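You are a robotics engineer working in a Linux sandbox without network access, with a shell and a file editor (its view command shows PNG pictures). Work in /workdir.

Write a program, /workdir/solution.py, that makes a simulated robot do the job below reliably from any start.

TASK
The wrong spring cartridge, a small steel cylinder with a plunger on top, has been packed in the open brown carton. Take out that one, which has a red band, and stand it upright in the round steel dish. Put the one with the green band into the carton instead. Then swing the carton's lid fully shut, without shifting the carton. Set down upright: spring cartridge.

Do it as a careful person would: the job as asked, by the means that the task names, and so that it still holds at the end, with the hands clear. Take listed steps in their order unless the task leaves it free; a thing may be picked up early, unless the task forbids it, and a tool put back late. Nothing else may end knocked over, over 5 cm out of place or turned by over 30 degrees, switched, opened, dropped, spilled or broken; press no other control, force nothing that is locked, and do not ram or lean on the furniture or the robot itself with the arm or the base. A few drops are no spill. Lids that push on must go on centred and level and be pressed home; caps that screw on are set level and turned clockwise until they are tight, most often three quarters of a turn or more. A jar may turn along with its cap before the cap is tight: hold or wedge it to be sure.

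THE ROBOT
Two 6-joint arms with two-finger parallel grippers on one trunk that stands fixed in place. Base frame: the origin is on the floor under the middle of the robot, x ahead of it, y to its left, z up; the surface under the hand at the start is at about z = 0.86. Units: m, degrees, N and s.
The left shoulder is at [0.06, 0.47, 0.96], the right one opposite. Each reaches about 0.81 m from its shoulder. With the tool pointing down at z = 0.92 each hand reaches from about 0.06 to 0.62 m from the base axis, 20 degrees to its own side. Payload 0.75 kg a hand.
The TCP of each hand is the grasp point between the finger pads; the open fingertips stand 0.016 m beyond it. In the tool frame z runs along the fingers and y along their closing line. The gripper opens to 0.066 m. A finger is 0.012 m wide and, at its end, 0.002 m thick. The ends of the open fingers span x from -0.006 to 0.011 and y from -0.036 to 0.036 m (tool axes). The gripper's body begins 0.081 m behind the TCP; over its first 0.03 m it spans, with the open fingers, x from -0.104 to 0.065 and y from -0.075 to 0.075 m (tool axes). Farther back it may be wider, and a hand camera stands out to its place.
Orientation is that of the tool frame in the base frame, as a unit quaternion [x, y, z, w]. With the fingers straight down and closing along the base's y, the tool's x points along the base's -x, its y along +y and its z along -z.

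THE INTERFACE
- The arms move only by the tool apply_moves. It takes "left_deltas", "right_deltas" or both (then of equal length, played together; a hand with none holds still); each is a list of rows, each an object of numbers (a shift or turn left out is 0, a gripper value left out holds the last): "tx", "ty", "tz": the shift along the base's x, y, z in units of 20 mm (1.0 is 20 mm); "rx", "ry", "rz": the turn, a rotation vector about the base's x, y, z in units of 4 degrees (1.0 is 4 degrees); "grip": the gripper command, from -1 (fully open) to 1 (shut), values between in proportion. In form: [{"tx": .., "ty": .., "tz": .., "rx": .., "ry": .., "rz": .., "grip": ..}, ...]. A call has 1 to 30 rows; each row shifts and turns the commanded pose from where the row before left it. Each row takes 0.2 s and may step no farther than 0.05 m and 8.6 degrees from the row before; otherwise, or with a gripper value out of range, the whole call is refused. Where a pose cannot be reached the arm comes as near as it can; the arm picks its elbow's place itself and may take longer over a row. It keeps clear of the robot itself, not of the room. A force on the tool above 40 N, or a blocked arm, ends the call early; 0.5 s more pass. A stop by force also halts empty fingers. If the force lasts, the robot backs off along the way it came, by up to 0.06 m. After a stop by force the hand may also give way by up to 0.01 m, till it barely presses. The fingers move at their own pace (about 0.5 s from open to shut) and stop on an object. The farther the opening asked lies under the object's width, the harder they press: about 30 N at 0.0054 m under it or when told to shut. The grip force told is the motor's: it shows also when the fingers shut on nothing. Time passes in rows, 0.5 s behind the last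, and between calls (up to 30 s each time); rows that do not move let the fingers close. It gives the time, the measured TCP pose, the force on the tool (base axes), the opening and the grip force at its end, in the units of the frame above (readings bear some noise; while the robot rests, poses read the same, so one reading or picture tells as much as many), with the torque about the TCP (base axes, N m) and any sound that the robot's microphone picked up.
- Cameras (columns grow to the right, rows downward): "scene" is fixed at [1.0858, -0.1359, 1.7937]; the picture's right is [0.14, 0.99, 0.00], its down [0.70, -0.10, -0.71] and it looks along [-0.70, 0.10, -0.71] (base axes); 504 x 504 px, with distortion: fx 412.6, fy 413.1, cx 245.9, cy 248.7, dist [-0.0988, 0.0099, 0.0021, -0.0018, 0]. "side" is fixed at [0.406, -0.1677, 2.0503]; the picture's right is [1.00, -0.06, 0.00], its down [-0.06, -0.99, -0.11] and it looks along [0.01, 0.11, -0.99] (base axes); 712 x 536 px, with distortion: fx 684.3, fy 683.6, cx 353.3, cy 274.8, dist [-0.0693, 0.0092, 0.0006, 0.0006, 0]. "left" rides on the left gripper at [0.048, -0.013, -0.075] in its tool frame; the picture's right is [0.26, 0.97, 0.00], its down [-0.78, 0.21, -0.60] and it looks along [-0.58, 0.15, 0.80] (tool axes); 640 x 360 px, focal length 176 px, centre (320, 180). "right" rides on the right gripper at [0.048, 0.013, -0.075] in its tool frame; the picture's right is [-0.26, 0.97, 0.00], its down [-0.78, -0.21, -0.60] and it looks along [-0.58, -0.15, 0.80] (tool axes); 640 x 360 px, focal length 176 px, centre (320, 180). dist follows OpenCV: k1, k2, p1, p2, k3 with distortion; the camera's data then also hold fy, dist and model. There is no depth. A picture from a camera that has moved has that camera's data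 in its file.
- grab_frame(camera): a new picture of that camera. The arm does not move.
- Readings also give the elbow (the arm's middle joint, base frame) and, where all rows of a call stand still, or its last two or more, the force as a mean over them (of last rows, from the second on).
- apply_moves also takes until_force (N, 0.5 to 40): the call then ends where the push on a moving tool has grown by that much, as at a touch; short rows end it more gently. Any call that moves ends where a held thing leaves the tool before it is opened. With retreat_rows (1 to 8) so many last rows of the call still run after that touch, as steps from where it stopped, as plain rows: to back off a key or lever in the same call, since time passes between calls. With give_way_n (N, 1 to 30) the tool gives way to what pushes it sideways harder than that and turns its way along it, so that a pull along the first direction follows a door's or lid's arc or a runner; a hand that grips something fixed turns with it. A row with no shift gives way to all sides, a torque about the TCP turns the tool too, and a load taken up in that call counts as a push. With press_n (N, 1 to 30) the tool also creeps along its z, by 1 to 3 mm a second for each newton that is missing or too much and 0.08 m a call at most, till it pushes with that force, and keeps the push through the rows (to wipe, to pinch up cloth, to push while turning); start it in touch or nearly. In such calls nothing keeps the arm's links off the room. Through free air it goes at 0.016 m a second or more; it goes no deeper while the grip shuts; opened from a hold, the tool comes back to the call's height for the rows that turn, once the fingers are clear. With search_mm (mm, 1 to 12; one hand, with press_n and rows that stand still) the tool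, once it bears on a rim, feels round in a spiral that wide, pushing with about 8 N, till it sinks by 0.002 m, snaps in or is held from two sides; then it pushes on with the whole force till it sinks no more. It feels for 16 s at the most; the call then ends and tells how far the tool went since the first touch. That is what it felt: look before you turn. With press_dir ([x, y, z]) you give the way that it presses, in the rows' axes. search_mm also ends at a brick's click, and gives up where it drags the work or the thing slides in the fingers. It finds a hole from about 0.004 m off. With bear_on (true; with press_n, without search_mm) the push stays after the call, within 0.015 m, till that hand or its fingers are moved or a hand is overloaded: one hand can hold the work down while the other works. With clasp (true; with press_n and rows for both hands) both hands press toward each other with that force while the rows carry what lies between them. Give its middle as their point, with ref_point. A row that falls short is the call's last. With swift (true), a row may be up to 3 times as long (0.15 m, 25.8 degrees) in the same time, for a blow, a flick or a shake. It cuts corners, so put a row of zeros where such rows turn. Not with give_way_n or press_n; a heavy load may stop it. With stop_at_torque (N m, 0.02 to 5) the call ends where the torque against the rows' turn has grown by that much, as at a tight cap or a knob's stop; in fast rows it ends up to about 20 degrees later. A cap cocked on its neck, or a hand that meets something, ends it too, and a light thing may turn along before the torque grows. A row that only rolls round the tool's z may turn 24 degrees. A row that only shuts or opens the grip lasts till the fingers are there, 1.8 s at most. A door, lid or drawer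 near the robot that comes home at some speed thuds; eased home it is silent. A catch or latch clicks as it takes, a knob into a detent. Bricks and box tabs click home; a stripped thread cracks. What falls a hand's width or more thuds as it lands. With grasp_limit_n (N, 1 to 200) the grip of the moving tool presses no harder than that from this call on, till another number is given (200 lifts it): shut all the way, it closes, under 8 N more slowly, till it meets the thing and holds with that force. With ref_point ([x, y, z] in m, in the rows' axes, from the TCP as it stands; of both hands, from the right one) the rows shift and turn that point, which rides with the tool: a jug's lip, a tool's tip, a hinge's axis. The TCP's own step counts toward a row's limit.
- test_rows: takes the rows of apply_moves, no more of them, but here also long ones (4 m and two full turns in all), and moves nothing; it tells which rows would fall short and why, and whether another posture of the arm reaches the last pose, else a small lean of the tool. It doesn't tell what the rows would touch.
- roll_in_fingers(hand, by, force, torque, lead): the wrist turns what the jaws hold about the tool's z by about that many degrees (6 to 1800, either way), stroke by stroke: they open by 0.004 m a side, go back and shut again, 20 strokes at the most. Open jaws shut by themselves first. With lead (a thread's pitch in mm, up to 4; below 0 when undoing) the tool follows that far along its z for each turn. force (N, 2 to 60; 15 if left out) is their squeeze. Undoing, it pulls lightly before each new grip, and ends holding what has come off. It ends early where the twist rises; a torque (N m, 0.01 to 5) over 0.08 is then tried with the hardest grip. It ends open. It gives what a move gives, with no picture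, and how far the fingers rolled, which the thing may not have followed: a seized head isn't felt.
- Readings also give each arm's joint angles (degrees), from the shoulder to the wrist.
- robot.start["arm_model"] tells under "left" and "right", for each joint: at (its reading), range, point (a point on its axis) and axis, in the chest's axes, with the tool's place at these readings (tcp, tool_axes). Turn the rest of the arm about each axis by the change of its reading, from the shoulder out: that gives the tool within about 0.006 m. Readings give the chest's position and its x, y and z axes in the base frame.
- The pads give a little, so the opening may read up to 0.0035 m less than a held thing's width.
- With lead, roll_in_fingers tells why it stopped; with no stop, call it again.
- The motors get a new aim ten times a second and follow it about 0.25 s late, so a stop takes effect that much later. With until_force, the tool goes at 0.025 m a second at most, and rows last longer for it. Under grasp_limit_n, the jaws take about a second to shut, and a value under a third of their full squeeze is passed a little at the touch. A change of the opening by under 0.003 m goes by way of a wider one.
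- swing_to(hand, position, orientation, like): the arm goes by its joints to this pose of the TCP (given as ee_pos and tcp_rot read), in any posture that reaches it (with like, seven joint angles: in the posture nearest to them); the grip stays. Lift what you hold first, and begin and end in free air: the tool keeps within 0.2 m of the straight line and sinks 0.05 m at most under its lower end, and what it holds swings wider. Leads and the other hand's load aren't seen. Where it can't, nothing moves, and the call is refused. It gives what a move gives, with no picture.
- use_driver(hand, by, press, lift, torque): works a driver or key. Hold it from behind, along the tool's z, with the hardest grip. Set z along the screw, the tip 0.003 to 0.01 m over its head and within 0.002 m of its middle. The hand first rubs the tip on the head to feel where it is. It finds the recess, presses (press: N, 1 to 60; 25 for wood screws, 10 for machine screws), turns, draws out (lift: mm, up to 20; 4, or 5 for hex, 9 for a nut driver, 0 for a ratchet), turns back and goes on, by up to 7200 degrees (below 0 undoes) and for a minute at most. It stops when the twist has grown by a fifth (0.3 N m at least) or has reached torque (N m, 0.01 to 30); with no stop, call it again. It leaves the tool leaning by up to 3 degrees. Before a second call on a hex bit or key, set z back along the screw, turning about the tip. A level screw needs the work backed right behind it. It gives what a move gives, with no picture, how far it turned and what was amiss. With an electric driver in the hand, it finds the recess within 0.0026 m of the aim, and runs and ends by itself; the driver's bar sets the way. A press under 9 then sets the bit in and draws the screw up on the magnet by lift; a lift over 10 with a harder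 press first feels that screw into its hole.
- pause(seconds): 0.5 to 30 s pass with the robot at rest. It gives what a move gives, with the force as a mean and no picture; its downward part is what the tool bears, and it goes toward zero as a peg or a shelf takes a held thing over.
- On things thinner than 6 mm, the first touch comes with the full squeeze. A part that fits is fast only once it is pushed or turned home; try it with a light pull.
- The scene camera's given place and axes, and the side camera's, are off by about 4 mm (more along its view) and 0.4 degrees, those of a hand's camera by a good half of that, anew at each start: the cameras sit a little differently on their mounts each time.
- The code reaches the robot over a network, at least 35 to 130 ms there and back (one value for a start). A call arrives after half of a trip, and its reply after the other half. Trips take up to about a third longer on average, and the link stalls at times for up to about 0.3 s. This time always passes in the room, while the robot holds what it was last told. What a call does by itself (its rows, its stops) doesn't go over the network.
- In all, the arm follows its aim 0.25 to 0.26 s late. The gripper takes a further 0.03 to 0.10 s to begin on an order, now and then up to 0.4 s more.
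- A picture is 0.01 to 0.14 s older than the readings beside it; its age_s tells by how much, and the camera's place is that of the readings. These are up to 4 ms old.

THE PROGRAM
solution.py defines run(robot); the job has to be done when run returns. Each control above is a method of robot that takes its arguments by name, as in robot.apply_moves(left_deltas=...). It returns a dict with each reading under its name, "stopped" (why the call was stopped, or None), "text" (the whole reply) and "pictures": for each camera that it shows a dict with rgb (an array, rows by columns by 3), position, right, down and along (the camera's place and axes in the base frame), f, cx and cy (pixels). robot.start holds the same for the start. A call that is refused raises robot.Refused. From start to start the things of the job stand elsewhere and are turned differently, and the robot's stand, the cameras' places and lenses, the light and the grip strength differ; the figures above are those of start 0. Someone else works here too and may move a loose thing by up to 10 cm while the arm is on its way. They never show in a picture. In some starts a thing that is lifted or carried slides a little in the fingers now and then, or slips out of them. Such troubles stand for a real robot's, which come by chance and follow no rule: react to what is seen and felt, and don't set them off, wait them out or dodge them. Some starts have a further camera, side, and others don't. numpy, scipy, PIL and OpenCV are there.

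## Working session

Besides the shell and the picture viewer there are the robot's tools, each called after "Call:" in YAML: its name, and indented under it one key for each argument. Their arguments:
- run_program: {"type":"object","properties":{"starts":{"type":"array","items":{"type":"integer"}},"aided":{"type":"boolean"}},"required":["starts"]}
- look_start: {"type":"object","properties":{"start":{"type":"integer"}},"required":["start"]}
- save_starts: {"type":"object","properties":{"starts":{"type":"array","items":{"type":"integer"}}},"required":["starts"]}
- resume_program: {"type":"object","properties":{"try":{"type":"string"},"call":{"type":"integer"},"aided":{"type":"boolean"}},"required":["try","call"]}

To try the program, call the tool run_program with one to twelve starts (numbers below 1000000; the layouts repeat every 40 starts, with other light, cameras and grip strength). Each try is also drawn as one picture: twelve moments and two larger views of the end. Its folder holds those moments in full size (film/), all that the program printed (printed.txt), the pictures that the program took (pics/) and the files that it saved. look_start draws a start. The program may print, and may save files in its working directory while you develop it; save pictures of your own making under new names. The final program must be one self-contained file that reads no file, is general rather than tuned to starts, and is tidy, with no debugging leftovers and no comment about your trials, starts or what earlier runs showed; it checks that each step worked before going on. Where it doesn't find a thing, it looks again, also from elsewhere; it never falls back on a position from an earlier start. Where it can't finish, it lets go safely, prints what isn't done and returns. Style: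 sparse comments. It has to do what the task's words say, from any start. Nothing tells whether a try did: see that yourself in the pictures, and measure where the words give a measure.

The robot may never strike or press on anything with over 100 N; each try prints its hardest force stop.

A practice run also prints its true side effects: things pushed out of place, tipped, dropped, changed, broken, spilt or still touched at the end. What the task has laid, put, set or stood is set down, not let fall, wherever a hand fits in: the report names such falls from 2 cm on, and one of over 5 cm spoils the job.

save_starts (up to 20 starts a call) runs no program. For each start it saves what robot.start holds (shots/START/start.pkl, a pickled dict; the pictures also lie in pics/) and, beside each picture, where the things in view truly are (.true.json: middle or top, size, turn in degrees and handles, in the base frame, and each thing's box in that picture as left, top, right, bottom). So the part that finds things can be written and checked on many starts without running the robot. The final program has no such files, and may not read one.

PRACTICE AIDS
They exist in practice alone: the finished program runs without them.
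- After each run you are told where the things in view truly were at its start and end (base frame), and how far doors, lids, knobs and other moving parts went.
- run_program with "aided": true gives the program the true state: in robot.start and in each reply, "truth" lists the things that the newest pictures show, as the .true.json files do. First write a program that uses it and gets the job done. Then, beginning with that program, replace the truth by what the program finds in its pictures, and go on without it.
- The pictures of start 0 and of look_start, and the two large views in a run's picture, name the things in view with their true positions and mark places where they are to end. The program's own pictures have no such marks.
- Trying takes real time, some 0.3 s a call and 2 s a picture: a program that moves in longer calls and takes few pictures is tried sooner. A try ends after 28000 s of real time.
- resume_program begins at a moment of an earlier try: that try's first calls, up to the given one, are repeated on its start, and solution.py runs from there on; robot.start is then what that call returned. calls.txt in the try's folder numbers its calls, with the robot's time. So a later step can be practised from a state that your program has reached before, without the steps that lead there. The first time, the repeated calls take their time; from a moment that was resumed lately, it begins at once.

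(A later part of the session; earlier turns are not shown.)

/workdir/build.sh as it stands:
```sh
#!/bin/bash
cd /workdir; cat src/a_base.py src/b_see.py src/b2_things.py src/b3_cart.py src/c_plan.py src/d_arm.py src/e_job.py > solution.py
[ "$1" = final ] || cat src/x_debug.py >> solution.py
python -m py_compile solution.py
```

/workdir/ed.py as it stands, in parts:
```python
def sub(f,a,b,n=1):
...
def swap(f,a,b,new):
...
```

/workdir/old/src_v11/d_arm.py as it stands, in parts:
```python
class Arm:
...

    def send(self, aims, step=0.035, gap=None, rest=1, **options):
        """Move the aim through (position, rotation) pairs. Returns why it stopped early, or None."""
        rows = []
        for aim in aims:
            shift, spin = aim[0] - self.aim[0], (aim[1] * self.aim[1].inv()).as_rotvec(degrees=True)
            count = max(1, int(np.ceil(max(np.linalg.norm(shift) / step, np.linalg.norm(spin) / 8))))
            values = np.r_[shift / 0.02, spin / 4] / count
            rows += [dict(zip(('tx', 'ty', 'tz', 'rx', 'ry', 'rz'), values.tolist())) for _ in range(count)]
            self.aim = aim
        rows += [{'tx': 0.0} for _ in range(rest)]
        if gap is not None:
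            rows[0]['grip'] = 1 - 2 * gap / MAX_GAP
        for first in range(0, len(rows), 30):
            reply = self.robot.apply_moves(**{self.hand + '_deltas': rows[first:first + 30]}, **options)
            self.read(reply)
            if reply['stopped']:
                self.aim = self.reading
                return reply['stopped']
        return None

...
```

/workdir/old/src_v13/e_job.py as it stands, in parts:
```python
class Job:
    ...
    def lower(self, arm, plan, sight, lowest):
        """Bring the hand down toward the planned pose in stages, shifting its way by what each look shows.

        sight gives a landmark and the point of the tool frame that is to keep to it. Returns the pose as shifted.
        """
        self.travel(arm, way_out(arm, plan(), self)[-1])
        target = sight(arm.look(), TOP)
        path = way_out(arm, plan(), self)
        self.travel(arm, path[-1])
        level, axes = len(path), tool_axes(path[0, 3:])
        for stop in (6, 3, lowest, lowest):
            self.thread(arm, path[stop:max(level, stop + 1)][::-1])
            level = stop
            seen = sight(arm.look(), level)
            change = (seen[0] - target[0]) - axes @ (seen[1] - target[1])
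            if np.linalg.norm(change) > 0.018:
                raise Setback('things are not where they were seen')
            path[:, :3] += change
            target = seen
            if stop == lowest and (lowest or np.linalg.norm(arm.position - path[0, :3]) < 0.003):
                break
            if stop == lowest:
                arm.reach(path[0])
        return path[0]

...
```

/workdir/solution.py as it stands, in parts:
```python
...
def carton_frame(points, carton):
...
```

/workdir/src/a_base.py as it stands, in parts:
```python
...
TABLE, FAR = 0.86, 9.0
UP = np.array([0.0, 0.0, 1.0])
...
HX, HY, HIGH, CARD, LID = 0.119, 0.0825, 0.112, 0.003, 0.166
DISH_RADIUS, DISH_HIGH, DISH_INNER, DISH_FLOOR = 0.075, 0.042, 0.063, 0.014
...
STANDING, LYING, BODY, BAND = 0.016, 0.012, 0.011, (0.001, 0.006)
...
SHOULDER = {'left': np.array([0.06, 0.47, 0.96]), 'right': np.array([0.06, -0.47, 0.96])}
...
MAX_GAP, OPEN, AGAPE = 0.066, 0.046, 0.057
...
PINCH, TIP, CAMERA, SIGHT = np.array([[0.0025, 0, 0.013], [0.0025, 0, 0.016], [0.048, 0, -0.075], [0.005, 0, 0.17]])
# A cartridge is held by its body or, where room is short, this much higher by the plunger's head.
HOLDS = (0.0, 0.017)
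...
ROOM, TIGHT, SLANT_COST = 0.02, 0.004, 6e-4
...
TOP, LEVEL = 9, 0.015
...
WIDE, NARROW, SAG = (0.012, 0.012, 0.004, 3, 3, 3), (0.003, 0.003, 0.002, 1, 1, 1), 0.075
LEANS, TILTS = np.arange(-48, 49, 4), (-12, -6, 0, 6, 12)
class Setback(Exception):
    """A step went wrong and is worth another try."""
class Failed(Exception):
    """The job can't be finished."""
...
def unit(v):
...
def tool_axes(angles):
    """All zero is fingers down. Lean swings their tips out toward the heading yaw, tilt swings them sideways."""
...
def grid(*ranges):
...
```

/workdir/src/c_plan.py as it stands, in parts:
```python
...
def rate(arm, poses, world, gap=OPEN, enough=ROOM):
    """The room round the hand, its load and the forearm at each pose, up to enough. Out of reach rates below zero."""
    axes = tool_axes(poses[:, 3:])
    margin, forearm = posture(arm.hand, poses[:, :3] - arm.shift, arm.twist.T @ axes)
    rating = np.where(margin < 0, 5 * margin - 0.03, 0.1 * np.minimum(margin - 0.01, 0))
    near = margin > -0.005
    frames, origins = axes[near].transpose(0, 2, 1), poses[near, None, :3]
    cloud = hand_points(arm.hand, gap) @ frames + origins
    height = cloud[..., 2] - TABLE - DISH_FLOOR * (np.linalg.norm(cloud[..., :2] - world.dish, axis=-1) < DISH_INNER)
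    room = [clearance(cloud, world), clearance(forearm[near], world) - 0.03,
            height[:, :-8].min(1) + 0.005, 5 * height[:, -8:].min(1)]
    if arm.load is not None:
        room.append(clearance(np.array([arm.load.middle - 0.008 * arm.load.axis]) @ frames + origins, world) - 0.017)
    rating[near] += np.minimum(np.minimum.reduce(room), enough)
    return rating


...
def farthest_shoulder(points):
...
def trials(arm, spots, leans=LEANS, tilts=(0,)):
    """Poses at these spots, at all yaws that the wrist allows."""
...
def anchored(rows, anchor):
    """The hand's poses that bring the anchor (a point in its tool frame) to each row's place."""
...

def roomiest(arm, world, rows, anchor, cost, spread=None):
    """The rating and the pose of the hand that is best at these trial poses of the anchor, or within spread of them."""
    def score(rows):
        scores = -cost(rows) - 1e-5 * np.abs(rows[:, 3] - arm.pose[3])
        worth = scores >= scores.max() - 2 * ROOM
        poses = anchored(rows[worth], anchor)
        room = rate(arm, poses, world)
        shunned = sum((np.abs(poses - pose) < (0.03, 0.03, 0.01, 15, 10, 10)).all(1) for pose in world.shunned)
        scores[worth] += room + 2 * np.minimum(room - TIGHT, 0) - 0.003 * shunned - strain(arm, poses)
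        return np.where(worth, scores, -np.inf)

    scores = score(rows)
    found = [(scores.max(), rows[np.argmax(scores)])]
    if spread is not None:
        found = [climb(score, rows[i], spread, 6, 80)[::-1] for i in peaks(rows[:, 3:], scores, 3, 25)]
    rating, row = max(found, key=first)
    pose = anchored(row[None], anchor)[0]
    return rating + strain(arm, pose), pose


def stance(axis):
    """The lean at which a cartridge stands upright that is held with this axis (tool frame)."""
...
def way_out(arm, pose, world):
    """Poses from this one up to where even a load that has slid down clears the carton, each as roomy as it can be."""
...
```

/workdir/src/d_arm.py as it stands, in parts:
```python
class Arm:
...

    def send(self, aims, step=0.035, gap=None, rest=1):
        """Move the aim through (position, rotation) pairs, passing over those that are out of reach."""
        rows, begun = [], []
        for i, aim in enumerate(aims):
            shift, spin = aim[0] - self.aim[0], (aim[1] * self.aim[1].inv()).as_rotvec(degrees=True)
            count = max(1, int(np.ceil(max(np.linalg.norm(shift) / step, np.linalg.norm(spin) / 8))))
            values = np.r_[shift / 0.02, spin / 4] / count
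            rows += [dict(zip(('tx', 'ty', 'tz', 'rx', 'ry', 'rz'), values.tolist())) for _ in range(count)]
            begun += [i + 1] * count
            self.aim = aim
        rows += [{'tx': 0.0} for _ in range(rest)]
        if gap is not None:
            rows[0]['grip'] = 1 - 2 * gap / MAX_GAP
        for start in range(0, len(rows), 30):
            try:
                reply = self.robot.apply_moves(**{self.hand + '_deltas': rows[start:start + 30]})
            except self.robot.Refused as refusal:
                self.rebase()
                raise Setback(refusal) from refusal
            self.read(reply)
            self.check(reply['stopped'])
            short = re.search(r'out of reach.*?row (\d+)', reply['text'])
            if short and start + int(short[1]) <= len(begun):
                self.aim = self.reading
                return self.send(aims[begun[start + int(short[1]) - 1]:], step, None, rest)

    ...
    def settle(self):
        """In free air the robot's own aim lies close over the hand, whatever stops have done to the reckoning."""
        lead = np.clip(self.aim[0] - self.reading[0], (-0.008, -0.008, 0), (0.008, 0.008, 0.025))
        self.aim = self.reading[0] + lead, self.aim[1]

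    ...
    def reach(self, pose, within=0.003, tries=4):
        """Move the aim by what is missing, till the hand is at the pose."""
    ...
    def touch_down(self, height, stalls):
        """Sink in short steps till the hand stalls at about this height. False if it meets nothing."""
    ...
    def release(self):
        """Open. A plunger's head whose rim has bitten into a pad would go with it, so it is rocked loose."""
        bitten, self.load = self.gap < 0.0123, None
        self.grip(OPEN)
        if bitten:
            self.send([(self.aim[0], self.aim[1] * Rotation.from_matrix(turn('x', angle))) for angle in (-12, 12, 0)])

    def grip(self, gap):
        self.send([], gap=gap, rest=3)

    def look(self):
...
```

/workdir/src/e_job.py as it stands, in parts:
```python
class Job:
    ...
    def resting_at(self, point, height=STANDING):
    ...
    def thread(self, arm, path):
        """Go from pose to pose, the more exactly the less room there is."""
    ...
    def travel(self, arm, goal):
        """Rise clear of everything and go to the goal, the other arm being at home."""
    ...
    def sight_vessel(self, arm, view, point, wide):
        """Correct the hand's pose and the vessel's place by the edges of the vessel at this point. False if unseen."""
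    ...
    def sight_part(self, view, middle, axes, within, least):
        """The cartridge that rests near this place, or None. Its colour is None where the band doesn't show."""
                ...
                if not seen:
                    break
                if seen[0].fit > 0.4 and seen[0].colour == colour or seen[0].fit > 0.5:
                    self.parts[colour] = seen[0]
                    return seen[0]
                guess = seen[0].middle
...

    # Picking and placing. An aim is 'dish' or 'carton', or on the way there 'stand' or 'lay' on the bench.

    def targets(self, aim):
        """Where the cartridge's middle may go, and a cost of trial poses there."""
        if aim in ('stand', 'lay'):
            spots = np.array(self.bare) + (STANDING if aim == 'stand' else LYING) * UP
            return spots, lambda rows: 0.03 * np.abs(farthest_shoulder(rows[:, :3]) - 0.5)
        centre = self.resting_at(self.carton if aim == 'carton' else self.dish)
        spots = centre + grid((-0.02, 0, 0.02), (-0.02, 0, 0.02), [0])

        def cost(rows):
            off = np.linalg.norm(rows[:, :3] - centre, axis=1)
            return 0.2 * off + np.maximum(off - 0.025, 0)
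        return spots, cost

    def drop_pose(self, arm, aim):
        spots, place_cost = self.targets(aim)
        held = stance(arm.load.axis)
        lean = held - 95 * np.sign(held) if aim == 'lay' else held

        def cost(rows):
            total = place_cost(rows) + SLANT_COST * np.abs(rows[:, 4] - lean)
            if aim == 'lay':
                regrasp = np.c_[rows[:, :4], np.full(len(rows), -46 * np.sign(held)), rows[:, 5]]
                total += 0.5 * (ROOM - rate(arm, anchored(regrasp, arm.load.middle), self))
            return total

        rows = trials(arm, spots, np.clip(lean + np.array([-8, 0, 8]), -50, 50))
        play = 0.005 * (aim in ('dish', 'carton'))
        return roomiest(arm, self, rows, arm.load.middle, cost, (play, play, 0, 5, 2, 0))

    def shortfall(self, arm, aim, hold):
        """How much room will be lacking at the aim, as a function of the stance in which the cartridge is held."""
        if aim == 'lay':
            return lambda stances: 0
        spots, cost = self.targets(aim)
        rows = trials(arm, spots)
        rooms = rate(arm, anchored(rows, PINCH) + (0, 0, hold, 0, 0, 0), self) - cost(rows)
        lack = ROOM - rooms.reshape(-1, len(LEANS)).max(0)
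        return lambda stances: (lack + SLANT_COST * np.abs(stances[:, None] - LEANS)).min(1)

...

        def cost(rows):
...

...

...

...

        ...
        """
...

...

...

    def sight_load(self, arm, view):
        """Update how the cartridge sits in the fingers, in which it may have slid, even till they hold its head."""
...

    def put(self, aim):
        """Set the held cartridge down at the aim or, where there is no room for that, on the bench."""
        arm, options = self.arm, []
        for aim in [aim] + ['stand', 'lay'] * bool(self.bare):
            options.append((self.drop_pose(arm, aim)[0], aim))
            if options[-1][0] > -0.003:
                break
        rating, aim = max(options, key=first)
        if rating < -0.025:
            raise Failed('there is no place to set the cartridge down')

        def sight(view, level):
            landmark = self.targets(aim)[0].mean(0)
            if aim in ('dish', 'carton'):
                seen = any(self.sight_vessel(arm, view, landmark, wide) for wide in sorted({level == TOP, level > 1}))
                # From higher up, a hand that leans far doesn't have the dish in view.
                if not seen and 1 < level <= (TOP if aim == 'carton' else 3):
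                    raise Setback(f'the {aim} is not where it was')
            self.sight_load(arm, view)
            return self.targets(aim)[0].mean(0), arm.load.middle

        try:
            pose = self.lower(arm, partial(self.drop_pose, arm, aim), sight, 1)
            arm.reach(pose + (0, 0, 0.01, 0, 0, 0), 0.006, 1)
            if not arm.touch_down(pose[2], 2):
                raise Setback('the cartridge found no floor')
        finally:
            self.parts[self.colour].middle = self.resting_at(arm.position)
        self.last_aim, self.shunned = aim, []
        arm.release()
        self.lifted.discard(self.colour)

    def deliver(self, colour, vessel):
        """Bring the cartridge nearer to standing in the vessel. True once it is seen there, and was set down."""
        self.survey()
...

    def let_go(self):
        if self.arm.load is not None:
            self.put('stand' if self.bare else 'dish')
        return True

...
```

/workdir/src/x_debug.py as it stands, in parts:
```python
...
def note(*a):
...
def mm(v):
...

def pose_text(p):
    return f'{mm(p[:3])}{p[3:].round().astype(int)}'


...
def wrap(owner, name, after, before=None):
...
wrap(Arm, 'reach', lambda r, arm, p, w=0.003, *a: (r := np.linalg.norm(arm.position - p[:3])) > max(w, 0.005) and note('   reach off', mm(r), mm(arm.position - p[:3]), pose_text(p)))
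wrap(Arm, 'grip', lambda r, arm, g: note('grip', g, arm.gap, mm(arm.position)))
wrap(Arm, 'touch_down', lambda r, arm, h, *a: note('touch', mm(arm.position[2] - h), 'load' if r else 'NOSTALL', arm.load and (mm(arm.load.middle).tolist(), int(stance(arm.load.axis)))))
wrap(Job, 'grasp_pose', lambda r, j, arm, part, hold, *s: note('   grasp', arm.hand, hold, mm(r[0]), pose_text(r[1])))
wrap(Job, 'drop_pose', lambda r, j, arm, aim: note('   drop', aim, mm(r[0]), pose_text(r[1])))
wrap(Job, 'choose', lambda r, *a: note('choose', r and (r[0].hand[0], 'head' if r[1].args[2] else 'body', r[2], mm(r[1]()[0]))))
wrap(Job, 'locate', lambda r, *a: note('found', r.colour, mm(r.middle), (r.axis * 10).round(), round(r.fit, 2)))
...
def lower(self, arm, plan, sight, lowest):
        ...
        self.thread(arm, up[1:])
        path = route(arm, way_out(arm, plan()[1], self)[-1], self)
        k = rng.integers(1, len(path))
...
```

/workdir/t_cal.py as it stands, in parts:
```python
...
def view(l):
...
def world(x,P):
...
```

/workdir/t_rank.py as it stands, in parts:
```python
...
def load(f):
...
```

```bash
cd /workdir && cp -r src old/src_v33 && python - <<'E'
from ed import *
sub('a_base.py',"""# A cartridge is held by its body""","""# An aim tells where a cartridge is to be set down, and how high its middle then rests. These are for detours.
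STAND, LAY, LAY_INSIDE = ('bench', STANDING), ('bench', LYING), ('carton', LYING)
# A cartridge is held by its body""")
# room over the carton's floor, opening in the planner
sub('c_plan.py',"""    height = cloud[..., 2] - TABLE - DISH_FLOOR * (np.linalg.norm(cloud[..., :2] - world.dish, axis=-1) < DISH_INNER)
""","""    height = (cloud[..., 2] - TABLE - DISH_FLOOR * (np.linalg.norm(cloud[..., :2] - world.dish, axis=-1) < DISH_INNER)
              - CARD * (np.abs(carton_frame(origins, world.carton)[..., :2]) < (HX, HY)).all(-1))
""")
sub('c_plan.py',"def roomiest(arm, world, rows, anchor, cost, spread=None):","def roomiest(arm, world, rows, anchor, cost, spread=None, gap=OPEN):")
sub('c_plan.py',"room = rate(arm, poses, world)\n        shunned","room = rate(arm, poses, world, gap)\n        shunned")
# arm
sub('d_arm.py',"""        lead = np.clip(self.aim[0] - self.reading[0], (-0.008, -0.008, 0), (0.008, 0.008, 0.025))
""","""        sag = min(0.005 + SAG * np.sum((self.position - SHOULDER[self.hand])[:2] ** 2), 0.025)
        lead = np.clip(self.aim[0] - self.reading[0], (-0.008, -0.008, 0), (0.008, 0.008, sag))
""")
sub('d_arm.py',"def send(self, aims, step=0.035, gap=None, rest=1):","def send(self, aims, step=0.035, gap=None, rest=1, **options):")
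sub('d_arm.py',"rows[start:start + 30]})","rows[start:start + 30]}, **options)")
sub('d_arm.py',"        self.grip(OPEN)\n        if bitten","        self.grip(max(OPEN, self.gap + 0.018))\n        if bitten")
sub('d_arm.py',"""    def grip(self, gap):
        self.send([], gap=gap, rest=3)""","""    def grip(self, gap, force=200):
        self.send([], gap=gap, rest=3, grasp_limit_n=force)""")
swap('e_job.py',"    # Picking and placing.","    def sight_load",'''    # Picking and placing

    def targets(self, aim):
        """Where the cartridge's middle may go, and a cost of trial poses there."""
        place, height = aim
        if place == 'bench':
            return np.array(self.bare) + height * UP, lambda rows: 0.03 * np.abs(farthest_shoulder(rows[:, :3]) - 0.5)
        centre = self.resting_at(self.carton if place == 'carton' else self.dish, height)
        spots = centre + grid((-0.02, 0, 0.02), (-0.02, 0, 0.02), [0])

        def cost(rows):
            off = np.linalg.norm(rows[:, :3] - centre, axis=1)
            return 0.2 * off + np.maximum(off - 0.025, 0)
        return spots, cost

    def drop_pose(self, arm, aim):
        spots, place_cost = self.targets(aim)
        held = stance(arm.load.axis)
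        lean = held - 95 * np.sign(held) if aim[1] == LYING else held

        def cost(rows):
            total = place_cost(rows) + SLANT_COST * np.abs(rows[:, 4] - lean)
            if aim[1] == LYING:
                regrasp = np.c_[rows[:, :4], np.full(len(rows), -46 * np.sign(held)), rows[:, 5]]
                total += 0.5 * np.minimum(ROOM - rate(arm, anchored(regrasp, arm.load.middle), self), 0.04)
            return total

        rows = trials(arm, spots, np.clip(lean + np.array([-8, 0, 8]), -50, 50))
        play = 0.005 * (aim[0] != 'bench')
        return roomiest(arm, self, rows, arm.load.middle, cost, (play, play, 0, 5, 2, 0))

    def shortfall(self, arm, aim, hold):
        """How much room will be lacking at the aim, as a function of the stance in which the cartridge is held."""
        if aim == LAY:
            return lambda stances: 0
        spots, cost = self.targets(aim)
        rows = trials(arm, spots)
        rooms = rate(arm, anchored(rows, PINCH) + (0, 0, hold, 0, 0, 0), self) - cost(rows)
        lack = ROOM - rooms.reshape(-1, len(LEANS)).max(0)
        return lambda stances: (lack + SLANT_COST * np.abs(stances[:, None] - LEANS)).min(1)

    def grasp_pose(self, arm, part, hold, shortfall, any_way, opening):
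        """Rating and pose for a grasp. With any_way, the fingers may shut aslant or lengthwise to get into a corner."""
        tilts = np.arange(-48, 49, 12) if any_way and part.upright else (-24, *TILTS, 24)
        skew_costs = (0, 0.004, 0.013, 0.02, 0.016) if any_way else (0, 0.004, 0.013, 0.1, 0.2)

        def cost(rows):
            axes = tool_axes(rows[:, 3:])
            held = part.axis @ axes
            skew = np.degrees(np.arcsin(np.abs(held[:, 1])))
            spot = part.middle + (hold + 0.004 * held[:, 1:2] ** 2) * part.axis
            off = np.abs(np.einsum('ij,ijk->ik', rows[:, :3] - spot, axes))
            sideways = np.maximum(off[:, 1] - 0.007 * (1 - held[:, 1] ** 2), 0)
            return (shortfall(stance(held)) + np.interp(skew, (0, 14, 26, 55, 90), skew_costs)
                    + off @ (3, 0.6, 3) + 2 * sideways + np.abs(rows[:, 4:]) @ (4e-5, 6e-5))

        rows = trials(arm, [part.middle + hold * UP], LEANS, tilts)
        anchor = PINCH - 0.004 * UP * (not part.upright)
        return roomiest(arm, self, rows, anchor, cost, (0.002, 0.002, 0, 5, 2, 3), opening)

    def choose(self, part, vessel):
        """The arm, its grasp planner, its opening and the directest aim that leave room enough, or None."""
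        detours = [STAND] if part.upright else [STAND, LAY]
        aims = [(vessel, STANDING)] + detours * bool(self.bare)
        ways = [(aim, False) for aim in aims] + [(aims[-1], True)]
        options = []
        for (aim, any_way), hold in itertools.product(ways, HOLDS[:1 + part.upright]):
            opening = AGAPE if any_way and not part.upright else OPEN
            doubt = 0.004 * (hold > 0) + 0.002 * any_way + 0.035 * (aim == detours[-1] == self.last_aim)
            for arm in (self.right, self.left):
                plan = partial(self.grasp_pose, arm, part, hold, self.shortfall(arm, aim, hold), any_way, opening)
                options.append((plan()[0] - doubt, arm, plan, opening, aim))
                if options[-1][0] > 0.007:
                    break
            if max(options, key=first)[0] > -0.002:
                break
        rating, *choice = max(options, key=first)
        return choice if rating > -0.05 else None

    def lower(self, arm, plan, sight, lowest):
        """Bring the hand down toward the planned pose in stages, shifting its way by what each look shows.

        sight gives a landmark and the point of the tool frame that is to keep to it. Returns the pose as shifted.
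        """
        self.travel(arm, way_out(arm, plan(), self)[-1])
        target = sight(arm.look(), TOP)
        path = way_out(arm, plan(), self)
        self.shunned.append(path[0].copy())
        self.travel(arm, path[-1])
        level, axes, change = len(path), tool_axes(path[0, 3:]), np.zeros(3)
        for stop in (6, 3, lowest, lowest, lowest):
            self.thread(arm, path[stop:max(level, stop + 1)][::-1])
            seen = sight(arm.look(), stop)
            last, change = change, (seen[0] - target[0]) - axes @ (seen[1] - target[1])
            # What gives way as the hand follows it is being pushed.
            if level == 0 and change @ last > max(0.5 * last @ last, 0.003 ** 2):
                break
            level, target = stop, seen
            path[:, :3] += change
            if np.linalg.norm(change) > 0.015 + max(rate(arm, path[:level + 1], self).min(), 0):
                raise Setback('things are not where they were seen')
            if stop == lowest and (lowest or np.linalg.norm(arm.position - path[0, :3]) < 0.0025):
                break
            if stop == lowest:
                arm.reach(path[0], 0.002)
        return path[0]

    def pick(self, part, arm, plan, opening, aim):
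        def sight(view, level):
            self.sight_vessel(arm, view, part.middle, level == TOP)
            seen = self.sight_part(view, part.middle, [part.axis], 0.03 if level == TOP else 0.014, 0.32)
            if seen is None and level <= 3:
                raise Setback('the cartridge is out of sight')
            if seen is not None and seen.colour not in (self.colour, None):
                self.parts[seen.colour] = seen
                raise Setback('this is the other cartridge')
            if seen is not None:
                # Where it seems to float or to be sunk, the hand is lower or higher than was thought.
                part.middle, part.axis = self.resting_at(seen.middle, STANDING if seen.upright else LYING), seen.axis
                arm.shift = arm.shift + part.middle - seen.middle
            return part.middle, PINCH

        # Over a lying cartridge the fingers are lined up a little higher, so that they don't drag on the floor.
        hover = np.array([0, 0, 0 if part.upright else 0.006, 0, 0, 0])
        arm.grip(opening)
        pose = self.lower(arm, lambda: plan()[1] + hover, sight, 0)
        if hover.any():
            arm.reach(pose - hover, 0.002, 2)
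        # Squeezed hard lengthwise, the plunger would be pressed in and its head would bite into the pad.
        arm.grip(0, 10 if opening == AGAPE else 200)
        if not 0.009 < arm.gap < opening - 0.015:
            arm.grip(opening)
            raise Setback('the fingers missed the cartridge')
        arm.load = SimpleNamespace(middle=(part.middle - arm.position) @ arm.axes * (1, 0, 1),
                                   axis=unit(part.axis @ arm.axes * (1, 0, 1)), aim=aim)
        self.last_aim = None
        self.lifted.add(self.colour)
        self.shunned.pop()

''')
swap('e_job.py',"    def put(self, aim):","    def deliver",'''    def put(self, aim):
        """Set the held cartridge down at the aim or, where there is no room for that, wherever there is."""
        arm, options = self.arm, []
        for aim in [aim] + [STAND, LAY] * bool(self.bare) + [LAY_INSIDE]:
            options.append((self.drop_pose(arm, aim)[0] - 0.012 * (aim == LAY_INSIDE), aim))
            if options[-1][0] > -0.003:
                break
        rating, aim = max(options, key=first)
        if rating < -0.05:
            raise Failed('there is no place to set the cartridge down')
        place = aim[0]

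        def sight(view, level):
            landmark = self.targets(aim)[0].mean(0)
            if place != 'bench':
                seen = any(self.sight_vessel(arm, view, landmark, wide) for wide in sorted({level == TOP, level > 1}))
                # From higher up, a hand that leans far doesn't have the dish in view.
                if not seen and 1 < level <= (TOP if place == 'carton' else 3):
                    raise Setback(f'the {place} is not where it was')
            self.sight_load(arm, view)
            return self.targets(aim)[0].mean(0), arm.load.middle

        try:
            pose = self.lower(arm, lambda: self.drop_pose(arm, aim)[1], sight, 1)
            arm.reach(pose + (0, 0, 0.01, 0, 0, 0), 0.006, 1)
            if not arm.touch_down(pose[2], 2):
                raise Setback('the cartridge found no floor')
        finally:
            self.parts[self.colour].middle = self.resting_at(arm.position)
        self.last_aim, self.shunned = aim, []
        arm.release()
        self.lifted.discard(self.colour)

''')
sub('e_job.py',"self.put('stand' if self.bare else 'dish')","self.put(STAND if self.bare else ('dish', STANDING))")
sub('x_debug.py',"note('   drop', aim, mm","note('   drop', aim_text(aim), mm")
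sub('x_debug.py',"else 'body', r[2], mm(r[1]()[0]))))","else 'body', aim_text(r[3]) + '*' * r[1].args[4], mm(r[1]()[0]))))")
sub('x_debug.py',"def pose_text(p):","def aim_text(a):\n    return {STAND: 'stand', LAY: 'lay', LAY_INSIDE: 'layin'}.get(a, a[0])\n\n\ndef pose_text(p):")
sub('x_debug.py',"wrap(Arm, 'grip', lambda r, arm, g:","wrap(Arm, 'grip', lambda r, arm, g, *f:")
sub('x_debug.py',"way_out(arm, plan()[1], self)","way_out(arm, plan(), self)")
E
./build.sh final; awk 'length>120' solution.py; ./build.sh && cat src/y_exp.py >> solution.py; grep -n "def carton_frame" -A5 solution.py
```

```text
230:def carton_frame(points, carton):
231-    return (points - (carton[0], carton[1], TABLE)) @ turn('z', carton[2])
232-
233-
234-def in_sight(view, edges, carton):
235-    keep = ~hidden_by_carton(edges[0], carton_frame(view.position, carton), carton[3])
```

Call:
run_program:
  starts: [640,641,646,648,642,643]
  aided: true

```text
start 640: the program ran to its end; ended at 785 s after 525 calls; force stops 0; side effects: spring cartridge was dropped, not set down; spring cartridge was let fall 6 cm into its place; picture: runs/050_start640/film.png
truly, at the start (base frame, m): spring cartridge middle [0.5, -0.099, 0.876], turned -90.0 degrees; dish top [0.494, -0.302, 0.874], turned -1.0 degrees; spring cartridge middle [0.364, -0.324, 0.873], turned -138.0 degrees; parts carton middle [0.5, -0.1, 0.916], turned 0.0 degrees; carton lid middle [0.5, 0.011, 1.054], turned to 110.1 degrees (shut 0.0, open 175.0); cartridge plunger middle [0.364, -0.324, 0.892], slid to -0.0 (shut 0.0, open 0.009); steel parts dish middle [0.494, -0.302, 0.881], turned -1.0 degrees; tester power switch middle [0.578, 0.57, 0.895], turned to -35.0 degrees (shut -35.0, open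 35.0); gauge spindle middle [0.639, 0.235, 0.998], slid to -0.0 (shut 0.0, open 0.03)
truly, at the end (base frame, m): spring cartridge middle [0.495, -0.3, 0.887], turned 123.0 degrees; dish top [0.494, -0.302, 0.874], turned -1.0 degrees; spring cartridge middle [0.364, -0.324, 0.873], turned -138.0 degrees; parts carton middle [0.492, -0.098, 0.916], turned -3.0 degrees; carton lid middle [0.498, 0.017, 1.052], turned to 113.1 degrees (shut 0.0, open 175.0); cartridge plunger middle [0.364, -0.324, 0.892], slid to -0.0 (shut 0.0, open 0.009); cartridge plunger middle [0.495, -0.3, 0.906], slid to -0.0 (shut 0.0, open 0.009); steel parts dish middle [0.494, -0.302, 0.881], turned -1.0 degrees; tester power switch middle [0.578, 0.57, 0.895], turned to -35.0 degrees (shut -35.0, open 35.0); gauge spindle middle [0.639, 0.235, 0.998], slid to -0.0 (shut 0.0, open 0.03)
truly, parts that move: carton lid turns from 0 (shut) to 175 (open) degrees: 110.1 at the start, 110.1 to 113.1 on the way, 113.1 at the end; cartridge plunger slides from 0 (shut) to 9 (open) mm: -0 at the start, -0 to -0 on the way, -0 at the end; tester power switch turns from -35 (shut) to 35 (open) degrees: -35 at the start, -35 to -35 on the way, -35 at the end; gauge spindle slides from 0 (shut) to 30 (open) mm: -0 at the start, -0 to -0 on the way, -0 at the end; carton tuck flap turns from -4 (shut) to 35 (open) degrees: -4 at the start, -4 to -4 on the way, -4 at the end; lifting lever turns from 0 (shut) to 30 (open) degrees: 0 at the start, 0 to 0 on the way, 0 at the end; bagged adjusting bolt top turns from 0 (shut) to 70 (open) degrees: 0.3 at the start, 0.3 to 0.3 on the way, 0.3 at the end; bagged timing belt top turns from 0 (shut) to 70 (open) degrees: 0 at the start, 0 to 0 on the way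, 0 at the end
Trying again: the cartridge slipped out of the fingers.
Trying again: the cartridge is out of sight.
ROUND 0 True tries 3 time 190 ('dish', 0.016) [500, -100, 0.0] 110.3 [([484, -305, 887], 0), ([364, -324, 873], 0)]
Trying again: the cartridge slipped out of the fingers.
Trying again: the cartridge found no floor.
Trying again: stopped in row 2 (right hand): the held thing left the tool; the commanded pose is now the measured one.
ROUND 1 True tries 3 time 208 ('bench', 0.012) [493, -97, -3.0] 111.9 [([317, -197, 874], 102), ([364, -324, 873], 0)]
ROUND 2 True tries 1 time 85 ('dish', 0.016) [492, -98, -3.0] 113.1 [([495, -300, 887], 0), ([364, -324, 873], 0)]

start 641: the program ran to its end; ended at 1242 s after 611 calls; force stops 0; side effects: spring cartridge was dropped, not set down; spring cartridge was let fall 13 cm into its place; picture: runs/050_start641/film.png
truly, at the start (base frame, m): spring cartridge middle [0.45, 0.051, 0.876], turned -90.0 degrees; dish top [0.47, -0.15, 0.874], turned -90.0 degrees; spring cartridge middle [0.24, -0.209, 0.873], turned 157.0 degrees; parts carton middle [0.45, 0.05, 0.916], turned 0.0 degrees; carton lid middle [0.45, 0.161, 1.054], turned to 110.1 degrees (shut 0.0, open 175.0); carton tuck flap middle [0.45, 0.177, 1.128], turned to -4.0 degrees (shut -4.0, open 35.0); lifting lever middle [0.579, 0.321, 1.044], turned to 0.0 degrees (shut 0.0, open 30.0); gauge zero key middle [0.579, 0.385, 0.985], slid to -0.0 (shut 0.0, open 0.002); gauge spindle middle [0.589, 0.385, 0.998], slid to -0.0 (shut 0.0, open 0.03); sample key middle [0.52, 0.52, 0.888], slid to -0.0 (shut 0.0, open 0.002); tare key middle [0.52, 0.546, 0.888], slid to -0.0 (shut 0.0, open 0.002); cartridge plunger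 middle [0.24, -0.209, 0.892], slid to -0.0 (shut 0.0, open 0.009); height gauge middle [0.615, 0.385, 0.967], turned -90.0 degrees; counting scale middle [0.61, 0.57, 0.886], turned -90.0 degrees; bagged timing belt middle [0.627, -0.458, 0.865], turned 6.0 degrees
truly, at the end (base frame, m): spring cartridge middle [0.353, -0.013, 0.876], turned 99.0 degrees; dish top [0.47, -0.15, 0.874], turned -90.0 degrees; spring cartridge middle [0.24, -0.209, 0.873], turned 157.0 degrees; parts carton middle [0.45, 0.048, 0.916], turned 1.0 degrees; carton lid middle [0.449, 0.161, 1.053], turned to 111.5 degrees (shut 0.0, open 175.0); carton tuck flap middle [0.449, 0.179, 1.127], turned to -4.0 degrees (shut -4.0, open 35.0); lifting lever middle [0.579, 0.321, 1.044], turned to 0.0 degrees (shut 0.0, open 30.0); gauge zero key middle [0.579, 0.385, 0.985], slid to -0.0 (shut 0.0, open 0.002); gauge spindle middle [0.589, 0.385, 0.998], slid to -0.0 (shut 0.0, open 0.03); sample key middle [0.52, 0.52, 0.888], slid to -0.0 (shut 0.0, open 0.002); tare key middle [0.52, 0.546, 0.888], slid to -0.0 (shut 0.0, open 0.002); cartridge plunger middle [0.24, -0.209, 0.892], slid to -0.0 (shut 0.0, open 0.009); height gauge middle [0.615, 0.385, 0.967], turned -90.0 degrees; counting scale middle [0.61, 0.57, 0.886], turned -90.0 degrees; bagged timing belt middle [0.627, -0.458, 0.865], turned 6.0 degrees
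truly, parts that move: carton lid turns from 0 (shut) to 175 (open) degrees: 110.1 at the start, 110.1 to 111.5 on the way, 111.5 at the end; carton tuck flap turns from -4 (shut) to 35 (open) degrees: -4 at the start, -4 to -4 on the way, -4 at the end; lifting lever turns from 0 (shut) to 30 (open) degrees: 0 at the start, 0 to 0 on the way, 0 at the end; gauge zero key slides from 0 (shut) to 2 (open) mm: -0 at the start, -0 to -0 on the way, -0 at the end; gauge spindle slides from 0 (shut) to 30 (open) mm: -0 at the start, -0 to -0 on the way, -0 at the end; sample key slides from 0 (shut) to 2 (open) mm: -0 at the start, -0 to -0 on the way, -0 at the end; tare key slides from 0 (shut) to 2 (open) mm: -0 at the start, -0 to -0 on the way, -0 at the end; cartridge plunger slides from 0 (shut) to 9 (open) mm: -0 at the start, -0 to -0 on the way, -0 at the end
Trying again: the cartridge is out of sight.
Giving up: the red cartridge can't be found.
ROUND 0 False tries 2 time 1139 None [450, 48, 1.0] 111.5 [([353, -13, 876], 0), ([240, -209, 873], 0)]

start 646: the program ran to its end; ended at 781 s after 528 calls; force stops 0; side effects: spring cartridge was dropped, not set down; picture: runs/050_start646/film.png
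truly, at the start (base frame, m): spring cartridge middle [0.45, -0.049, 0.876], turned -90.0 degrees; dish top [0.421, -0.332, 0.874], turned -159.0 degrees; spring cartridge middle [0.282, -0.134, 0.873], turned 150.0 degrees; parts carton middle [0.45, -0.05, 0.916], turned 0.0 degrees; carton lid middle [0.45, 0.061, 1.054], turned to 110.1 degrees (shut 0.0, open 175.0); steel parts dish middle [0.421, -0.332, 0.881], turned -159.0 degrees; tare key middle [0.52, 0.446, 0.888], slid to -0.0 (shut 0.0, open 0.002); sample key middle [0.52, 0.42, 0.888], slid to -0.0 (shut 0.0, open 0.002); gauge zero key middle [0.579, 0.285, 0.985], slid to -0.0 (shut 0.0, open 0.002); gauge spindle middle [0.589, 0.285, 0.998], slid to -0.0 (shut 0.0, open 0.03); tester power switch middle [0.528, 0.62, 0.895], turned to -35.0 degrees (shut -35.0, open 35.0); lifting lever middle [0.579, 0.221, 1.044], turned to 0.0 degrees (shut 0.0, open 30.0); counting scale middle [0.61, 0.47, 0.886], turned -90.0 degrees; carton tuck flap middle [0.45, 0.077, 1.128], turned to -4.0 degrees (shut -4.0, open 35.0); cartridge plunger middle [0.282, -0.134, 0.892], slid to -0.0 (shut 0.0, open 0.009); bagged timing belt middle [0.62, -0.43, 0.865], turned 16.0 degrees
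truly, at the end (base frame, m): spring cartridge middle [0.423, -0.33, 0.887], turned 46.0 degrees; dish top [0.422, -0.33, 0.874], turned -161.0 degrees; spring cartridge middle [0.282, -0.134, 0.873], turned 150.0 degrees; parts carton middle [0.446, -0.05, 0.916], turned -3.0 degrees; carton lid middle [0.451, 0.065, 1.052], turned to 112.8 degrees (shut 0.0, open 175.0); cartridge plunger middle [0.423, -0.33, 0.906], slid to -0.0 (shut 0.0, open 0.009); steel parts dish middle [0.422, -0.33, 0.881], turned -161.0 degrees; tare key middle [0.52, 0.446, 0.888], slid to -0.0 (shut 0.0, open 0.002); sample key middle [0.52, 0.42, 0.888], slid to -0.0 (shut 0.0, open 0.002); gauge zero key middle [0.579, 0.285, 0.985], slid to -0.0 (shut 0.0, open 0.002); gauge spindle middle [0.589, 0.285, 0.998], slid to -0.0 (shut 0.0, open 0.03); tester power switch middle [0.528, 0.62, 0.895], turned to -35.0 degrees (shut -35.0, open 35.0); lifting lever middle [0.579, 0.221, 1.044], turned to 0.0 degrees (shut 0.0, open 30.0); counting scale middle [0.61, 0.47, 0.886], turned -90.0 degrees; carton tuck flap middle [0.452, 0.084, 1.126], turned to -4.0 degrees (shut -4.0, open 35.0); cartridge plunger middle [0.282, -0.134, 0.892], slid to -0.0 (shut 0.0, open 0.009)
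truly, parts that move: carton lid turns from 0 (shut) to 175 (open) degrees: 110.1 at the start, 109.9 to 112.8 on the way, 112.8 at the end; tare key slides from 0 (shut) to 2 (open) mm: -0 at the start, -0 to -0 on the way, -0 at the end; sample key slides from 0 (shut) to 2 (open) mm: -0 at the start, -0 to -0 on the way, -0 at the end; gauge zero key slides from 0 (shut) to 2 (open) mm: -0 at the start, -0 to -0 on the way, -0 at the end; gauge spindle slides from 0 (shut) to 30 (open) mm: -0 at the start, -0 to -0 on the way, -0 at the end; tester power switch turns from -35 (shut) to 35 (open) degrees: -35 at the start, -35 to -35 on the way, -35 at the end; lifting lever turns from 0 (shut) to 30 (open) degrees: 0 at the start, 0 to 0 on the way, 0 at the end; carton tuck flap turns from -4 (shut) to 35 (open) degrees: -4 at the start, -4 to -4 on the way, -4 at the end
Trying again: the cartridge is out of sight.
ROUND 0 True tries 2 time 192 ('bench', 0.016) [449, -50, 0.0] 110.2 [([306, -239, 873], 0), ([282, -134, 873], 0)]
ROUND 1 True tries 1 time 114 ('bench', 0.012) [444, -52, -1.0] 112.1 [([306, -236, 872], 96), ([282, -134, 873], 0)]
ROUND 2 True tries 1 time 127 ('bench', 0.012) [446, -50, -3.0] 112.8 [([309, -237, 872], 95), ([282, -134, 873], 0)]

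start 648: the program ran to its end; ended at 600 s after 344 calls; force stops 0; side effects: spring cartridge tipped; spring cartridge was dropped, not set down; spring cartridge was let fall 14 cm into its place; picture: runs/050_start648/film.png
truly, at the start (base frame, m): spring cartridge middle [0.5, -0.049, 0.876], turned -90.0 degrees; dish top [0.435, -0.354, 0.874], turned 170.0 degrees; spring cartridge middle [0.416, -0.164, 0.873], turned -157.0 degrees; parts carton middle [0.5, -0.05, 0.916], turned 0.0 degrees; carton lid middle [0.5, 0.061, 1.054], turned to 110.1 degrees (shut 0.0, open 175.0); steel parts dish middle [0.435, -0.354, 0.881], turned 170.0 degrees; tare key middle [0.57, 0.446, 0.888], slid to -0.0 (shut 0.0, open 0.002); sample key middle [0.57, 0.42, 0.888], slid to -0.0 (shut 0.0, open 0.002); tester power switch middle [0.578, 0.62, 0.895], turned to -35.0 degrees (shut -35.0, open 35.0); gauge zero key middle [0.629, 0.285, 0.985], slid to -0.0 (shut 0.0, open 0.002); gauge spindle middle [0.639, 0.285, 0.998], slid to -0.0 (shut 0.0, open 0.03); cartridge plunger middle [0.416, -0.164, 0.892], slid to -0.0 (shut 0.0, open 0.009); lifting lever middle [0.629, 0.221, 1.044], turned to 0.0 degrees (shut 0.0, open 30.0); carton tuck flap middle [0.5, 0.077, 1.128], turned to -4.0 degrees (shut -4.0, open 35.0)
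truly, at the end (base frame, m): spring cartridge middle [0.386, -0.079, 0.875], turned -178.0 degrees; dish top [0.435, -0.354, 0.874], turned 170.0 degrees; spring cartridge middle [0.416, -0.164, 0.873], turned -157.0 degrees; parts carton middle [0.486, -0.054, 0.916], turned -1.0 degrees; carton lid middle [0.488, 0.062, 1.052], turned to 113.7 degrees (shut 0.0, open 175.0); steel parts dish middle [0.435, -0.354, 0.881], turned 170.0 degrees; tare key middle [0.57, 0.446, 0.888], slid to -0.0 (shut 0.0, open 0.002); sample key middle [0.57, 0.42, 0.888], slid to -0.0 (shut 0.0, open 0.002); tester power switch middle [0.578, 0.62, 0.895], turned to -35.0 degrees (shut -35.0, open 35.0); gauge zero key middle [0.629, 0.285, 0.985], slid to -0.0 (shut 0.0, open 0.002); gauge spindle middle [0.639, 0.285, 0.998], slid to -0.0 (shut 0.0, open 0.03); cartridge plunger middle [0.416, -0.164, 0.892], slid to -0.0 (shut 0.0, open 0.009); lifting lever middle [0.629, 0.221, 1.044], turned to 0.0 degrees (shut 0.0, open 30.0); carton tuck flap middle [0.489, 0.082, 1.125], turned to -4.0 degrees (shut -4.0, open 35.0)
truly, parts that move: carton lid turns from 0 (shut) to 175 (open) degrees: 110.1 at the start, 110.1 to 113.7 on the way, 113.7 at the end; tare key slides from 0 (shut) to 2 (open) mm: -0 at the start, -0 to -0 on the way, -0 at the end; sample key slides from 0 (shut) to 2 (open) mm: -0 at the start, -0 to -0 on the way, -0 at the end; tester power switch turns from -35 (shut) to 35 (open) degrees: -35 at the start, -35 to -35 on the way, -35 at the end; gauge zero key slides from 0 (shut) to 2 (open) mm: -0 at the start, -0 to -0 on the way, -0 at the end; gauge spindle slides from 0 (shut) to 30 (open) mm: -0 at the start, -0 to -0 on the way, -0 at the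 end; cartridge plunger slides from 0 (shut) to 9 (open) mm: -0 at the start, -0 to -0 on the way, -0 at the end; lifting lever turns from 0 (shut) to 30 (open) degrees: 0 at the start, 0 to 0 on the way, 0 at the end
ROUND 0 True tries 1 time 122 ('bench', 0.012) [487, -52, -2.0] 113.2 [([319, -147, 872], 95), ([416, -164, 873], 0)]
Giving up: the red cartridge can't be found.
ROUND 1 False tries 1 time 319 None [486, -54, -1.0] 113.7 [([386, -79, 875], 95), ([416, -164, 873], 0)]

start 642: the program ran to its end; ended at 1083 s after 681 calls; force stops 2, the hardest at 42 N; side effects: gauge was pushed out of place; spring cartridge was dropped, not set down; picture: runs/050_start642/film.png
truly, at the start (base frame, m): spring cartridge middle [0.45, -0.049, 0.876], turned -90.0 degrees; dish top [0.43, -0.332, 0.874], turned 23.0 degrees; spring cartridge middle [0.419, -0.188, 0.873], turned -140.0 degrees; parts carton middle [0.45, -0.05, 0.916], turned 0.0 degrees; carton lid middle [0.45, 0.061, 1.054], turned to 110.1 degrees (shut 0.0, open 175.0); steel parts dish middle [0.43, -0.332, 0.881], turned 23.0 degrees; tare key middle [0.52, 0.446, 0.888], slid to -0.0 (shut 0.0, open 0.002); sample key middle [0.52, 0.42, 0.888], slid to -0.0 (shut 0.0, open 0.002); gauge spindle middle [0.589, 0.285, 0.998], slid to -0.0 (shut 0.0, open 0.03); tester power switch middle [0.528, 0.62, 0.895], turned to -35.0 degrees (shut -35.0, open 35.0); lifting lever middle [0.579, 0.221, 1.044], turned to 0.0 degrees (shut 0.0, open 30.0); cartridge plunger middle [0.419, -0.188, 0.892], slid to -0.0 (shut 0.0, open 0.009); counting scale middle [0.61, 0.47, 0.886], turned -90.0 degrees; carton tuck flap middle [0.45, 0.077, 1.128], turned to -4.0 degrees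 (shut -4.0, open 35.0); bagged timing belt middle [0.62, -0.43, 0.865], turned 16.0 degrees; height gauge middle [0.615, 0.285, 0.967], turned -90.0 degrees
truly, at the end (base frame, m): spring cartridge middle [0.567, 0.022, 0.985], turned -146.0 degrees; dish top [0.43, -0.332, 0.874], turned 23.0 degrees; spring cartridge middle [0.419, -0.188, 0.873], turned -140.0 degrees; parts carton middle [0.451, -0.048, 0.916], turned 1.0 degrees; carton lid middle [0.449, 0.072, 1.05], turned to 116.3 degrees (shut 0.0, open 175.0); steel parts dish middle [0.43, -0.332, 0.881], turned 23.0 degrees; tare key middle [0.52, 0.446, 0.888], slid to -0.0 (shut 0.0, open 0.002); sample key middle [0.52, 0.42, 0.888], slid to -0.0 (shut 0.0, open 0.002); tester power switch middle [0.528, 0.62, 0.895], turned to -35.0 degrees (shut -35.0, open 35.0); cartridge plunger middle [0.419, -0.188, 0.892], slid to -0.0 (shut 0.0, open 0.009); carton tuck flap middle [0.449, 0.095, 1.122], turned to -4.0 degrees (shut -4.0, open 35.0); counting scale middle [0.61, 0.47, 0.886], turned -90.0 degrees; bagged timing belt middle [0.62, -0.43, 0.865], turned 16.0 degrees; bagged timing belt middle [0.616, -0.358, 0.867], turned -11.0 degrees; bagged timing belt middle [0.627, -0.558, 0.865], turned 6.0 degrees
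truly, parts that move: carton lid turns from 0 (shut) to 175 (open) degrees: 110.1 at the start, 110.1 to 116.3 on the way, 116.3 at the end; tare key slides from 0 (shut) to 2 (open) mm: -0 at the start, -0 to -0 on the way, -0 at the end; sample key slides from 0 (shut) to 2 (open) mm: -0 at the start, -0 to -0 on the way, -0 at the end; gauge spindle slides from 0 (shut) to 30 (open) mm: -0 at the start, -0 to -0 on the way, -0 at the end; tester power switch turns from -35 (shut) to 35 (open) degrees: -35 at the start, -35 to -35 on the way, -35 at the end; lifting lever turns from 0 (shut) to 30 (open) degrees: 0 at the start, 0 to 0 on the way, 0 at the end; cartridge plunger slides from 0 (shut) to 9 (open) mm: -0 at the start, -0 to -0 on the way, -0 at the end; carton tuck flap turns from -4 (shut) to 35 (open) degrees: -4 at the start, -4 to -4 on the way, -4 at the end
Trying again: the cartridge is out of sight.
ROUND 0 True tries 1 time 90 ('bench', 0.012) [450, -50, 0.0] 110.3 [([279, -195, 872], 96), ([419, -188, 873], 0)]
Trying again: the cartridge is out of sight.
Trying again: the cartridge is out of sight.
Trying again: stopped in row 2 (right hand): the force on the tool passed its limit at 42 N (the readings are from after the stop); the commanded pose is now the measured one.
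ROUND 1 True tries 1 time 88 ('bench', 0.012) [450, -50, 0.0] 110.3 [([280, -196, 872], 96), ([419, -188, 873], 0)]
Trying again: the cartridge is out of sight.
Trying again: stopped in row 30 (left hand): the force on the tool passed its limit at 40 N (the readings are from after the stop); the commanded pose is now the measured one.
Giving up: the red cartridge can't be found.
ROUND 2 False tries 2 time 544 None [451, -48, 1.0] 116.3 [([567, 22, 985], 0), ([419, -188, 873], 0)]

start 643: the program ran to its end; ended at 174 s after 102 calls; force stops 2, the hardest at 40 N; side effects: spring cartridge tipped; spring cartridge on the floor; spring cartridge was dropped, not set down; picture: runs/050_start643/film.png
truly, at the start (base frame, m): spring cartridge middle [0.5, -0.049, 0.876], turned -90.0 degrees; dish top [0.471, -0.35, 0.874], turned -154.0 degrees; spring cartridge middle [0.285, -0.15, 0.873], turned 137.0 degrees; parts carton middle [0.5, -0.05, 0.916], turned 0.0 degrees; carton lid middle [0.5, 0.061, 1.054], turned to 110.1 degrees (shut 0.0, open 175.0); steel parts dish middle [0.471, -0.35, 0.881], turned -154.0 degrees; tare key middle [0.57, 0.446, 0.888], slid to -0.0 (shut 0.0, open 0.002); sample key middle [0.57, 0.42, 0.888], slid to -0.0 (shut 0.0, open 0.002); tester power switch middle [0.578, 0.62, 0.895], turned to -35.0 degrees (shut -35.0, open 35.0); gauge zero key middle [0.629, 0.285, 0.985], slid to -0.0 (shut 0.0, open 0.002); cartridge plunger middle [0.285, -0.15, 0.892], slid to -0.0 (shut 0.0, open 0.009); gauge spindle middle [0.639, 0.285, 0.998], slid to -0.0 (shut 0.0, open 0.03); lifting lever middle [0.629, 0.221, 1.044], turned to 0.0 degrees (shut 0.0, open 30.0); carton tuck flap middle [0.5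, 0.077, 1.128], turned to -4.0 degrees (shut -4.0, open 35.0)
truly, at the end (base frame, m): dish top [0.471, -0.35, 0.874], turned -154.0 degrees; spring cartridge middle [0.285, -0.15, 0.873], turned 137.0 degrees; parts carton middle [0.505, -0.048, 0.916], turned 0.0 degrees; carton lid middle [0.505, 0.064, 1.053], turned to 110.9 degrees (shut 0.0, open 175.0); steel parts dish middle [0.471, -0.35, 0.881], turned -154.0 degrees; tare key middle [0.57, 0.446, 0.888], slid to -0.0 (shut 0.0, open 0.002); sample key middle [0.57, 0.42, 0.888], slid to -0.0 (shut 0.0, open 0.002); tester power switch middle [0.578, 0.62, 0.895], turned to -35.0 degrees (shut -35.0, open 35.0); cartridge plunger middle [0.285, -0.15, 0.892], slid to -0.0 (shut 0.0, open 0.009); gauge zero key middle [0.629, 0.285, 0.985], slid to -0.0 (shut 0.0, open 0.002); gauge spindle middle [0.639, 0.285, 0.998], slid to -0.0 (shut 0.0, open 0.03); lifting lever middle [0.629, 0.221, 1.044], turned to 0.0 degrees (shut 0.0, open 30.0); carton tuck flap middle [0.505, 0.08, 1.127], turned to -4.0 degrees (shut -4.0, open 35.0); counting scale middle [0.66, 0.47, 0.886], turned -90.0 degrees
truly, parts that move: carton lid turns from 0 (shut) to 175 (open) degrees: 110.1 at the start, 110.1 to 110.9 on the way, 110.9 at the end; tare key slides from 0 (shut) to 2 (open) mm: -0 at the start, -0 to -0 on the way, -0 at the end; sample key slides from 0 (shut) to 2 (open) mm: -0 at the start, -0 to -0 on the way, -0 at the end; tester power switch turns from -35 (shut) to 35 (open) degrees: -35 at the start, -35 to -35 on the way, -35 at the end; gauge zero key slides from 0 (shut) to 2 (open) mm: -0 at the start, -0 to -0 on the way, -0 at the end; cartridge plunger slides from 0 (shut) to 9 (open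) mm: -0 at the start, -0 to -0 on the way, -0 at the end; gauge spindle slides from 0 (shut) to 30 (open) mm: -0 at the start, -0 to -0 on the way, -0 at the end; lifting lever turns from 0 (shut) to 30 (open) degrees: 0 at the start, 0 to 0 on the way, 0 at the end
Trying again: the cartridge is out of sight.
Trying again: stopped in row 2 (right hand): the force on the tool passed its limit at 40 N (the readings are from after the stop); the commanded pose is now the measured one.
Trying again: stopped in row 3 (right hand): the force on the tool passed its limit at 40 N (the readings are from after the stop); the commanded pose is now the measured one.
Trying again: the hand is held up.
```

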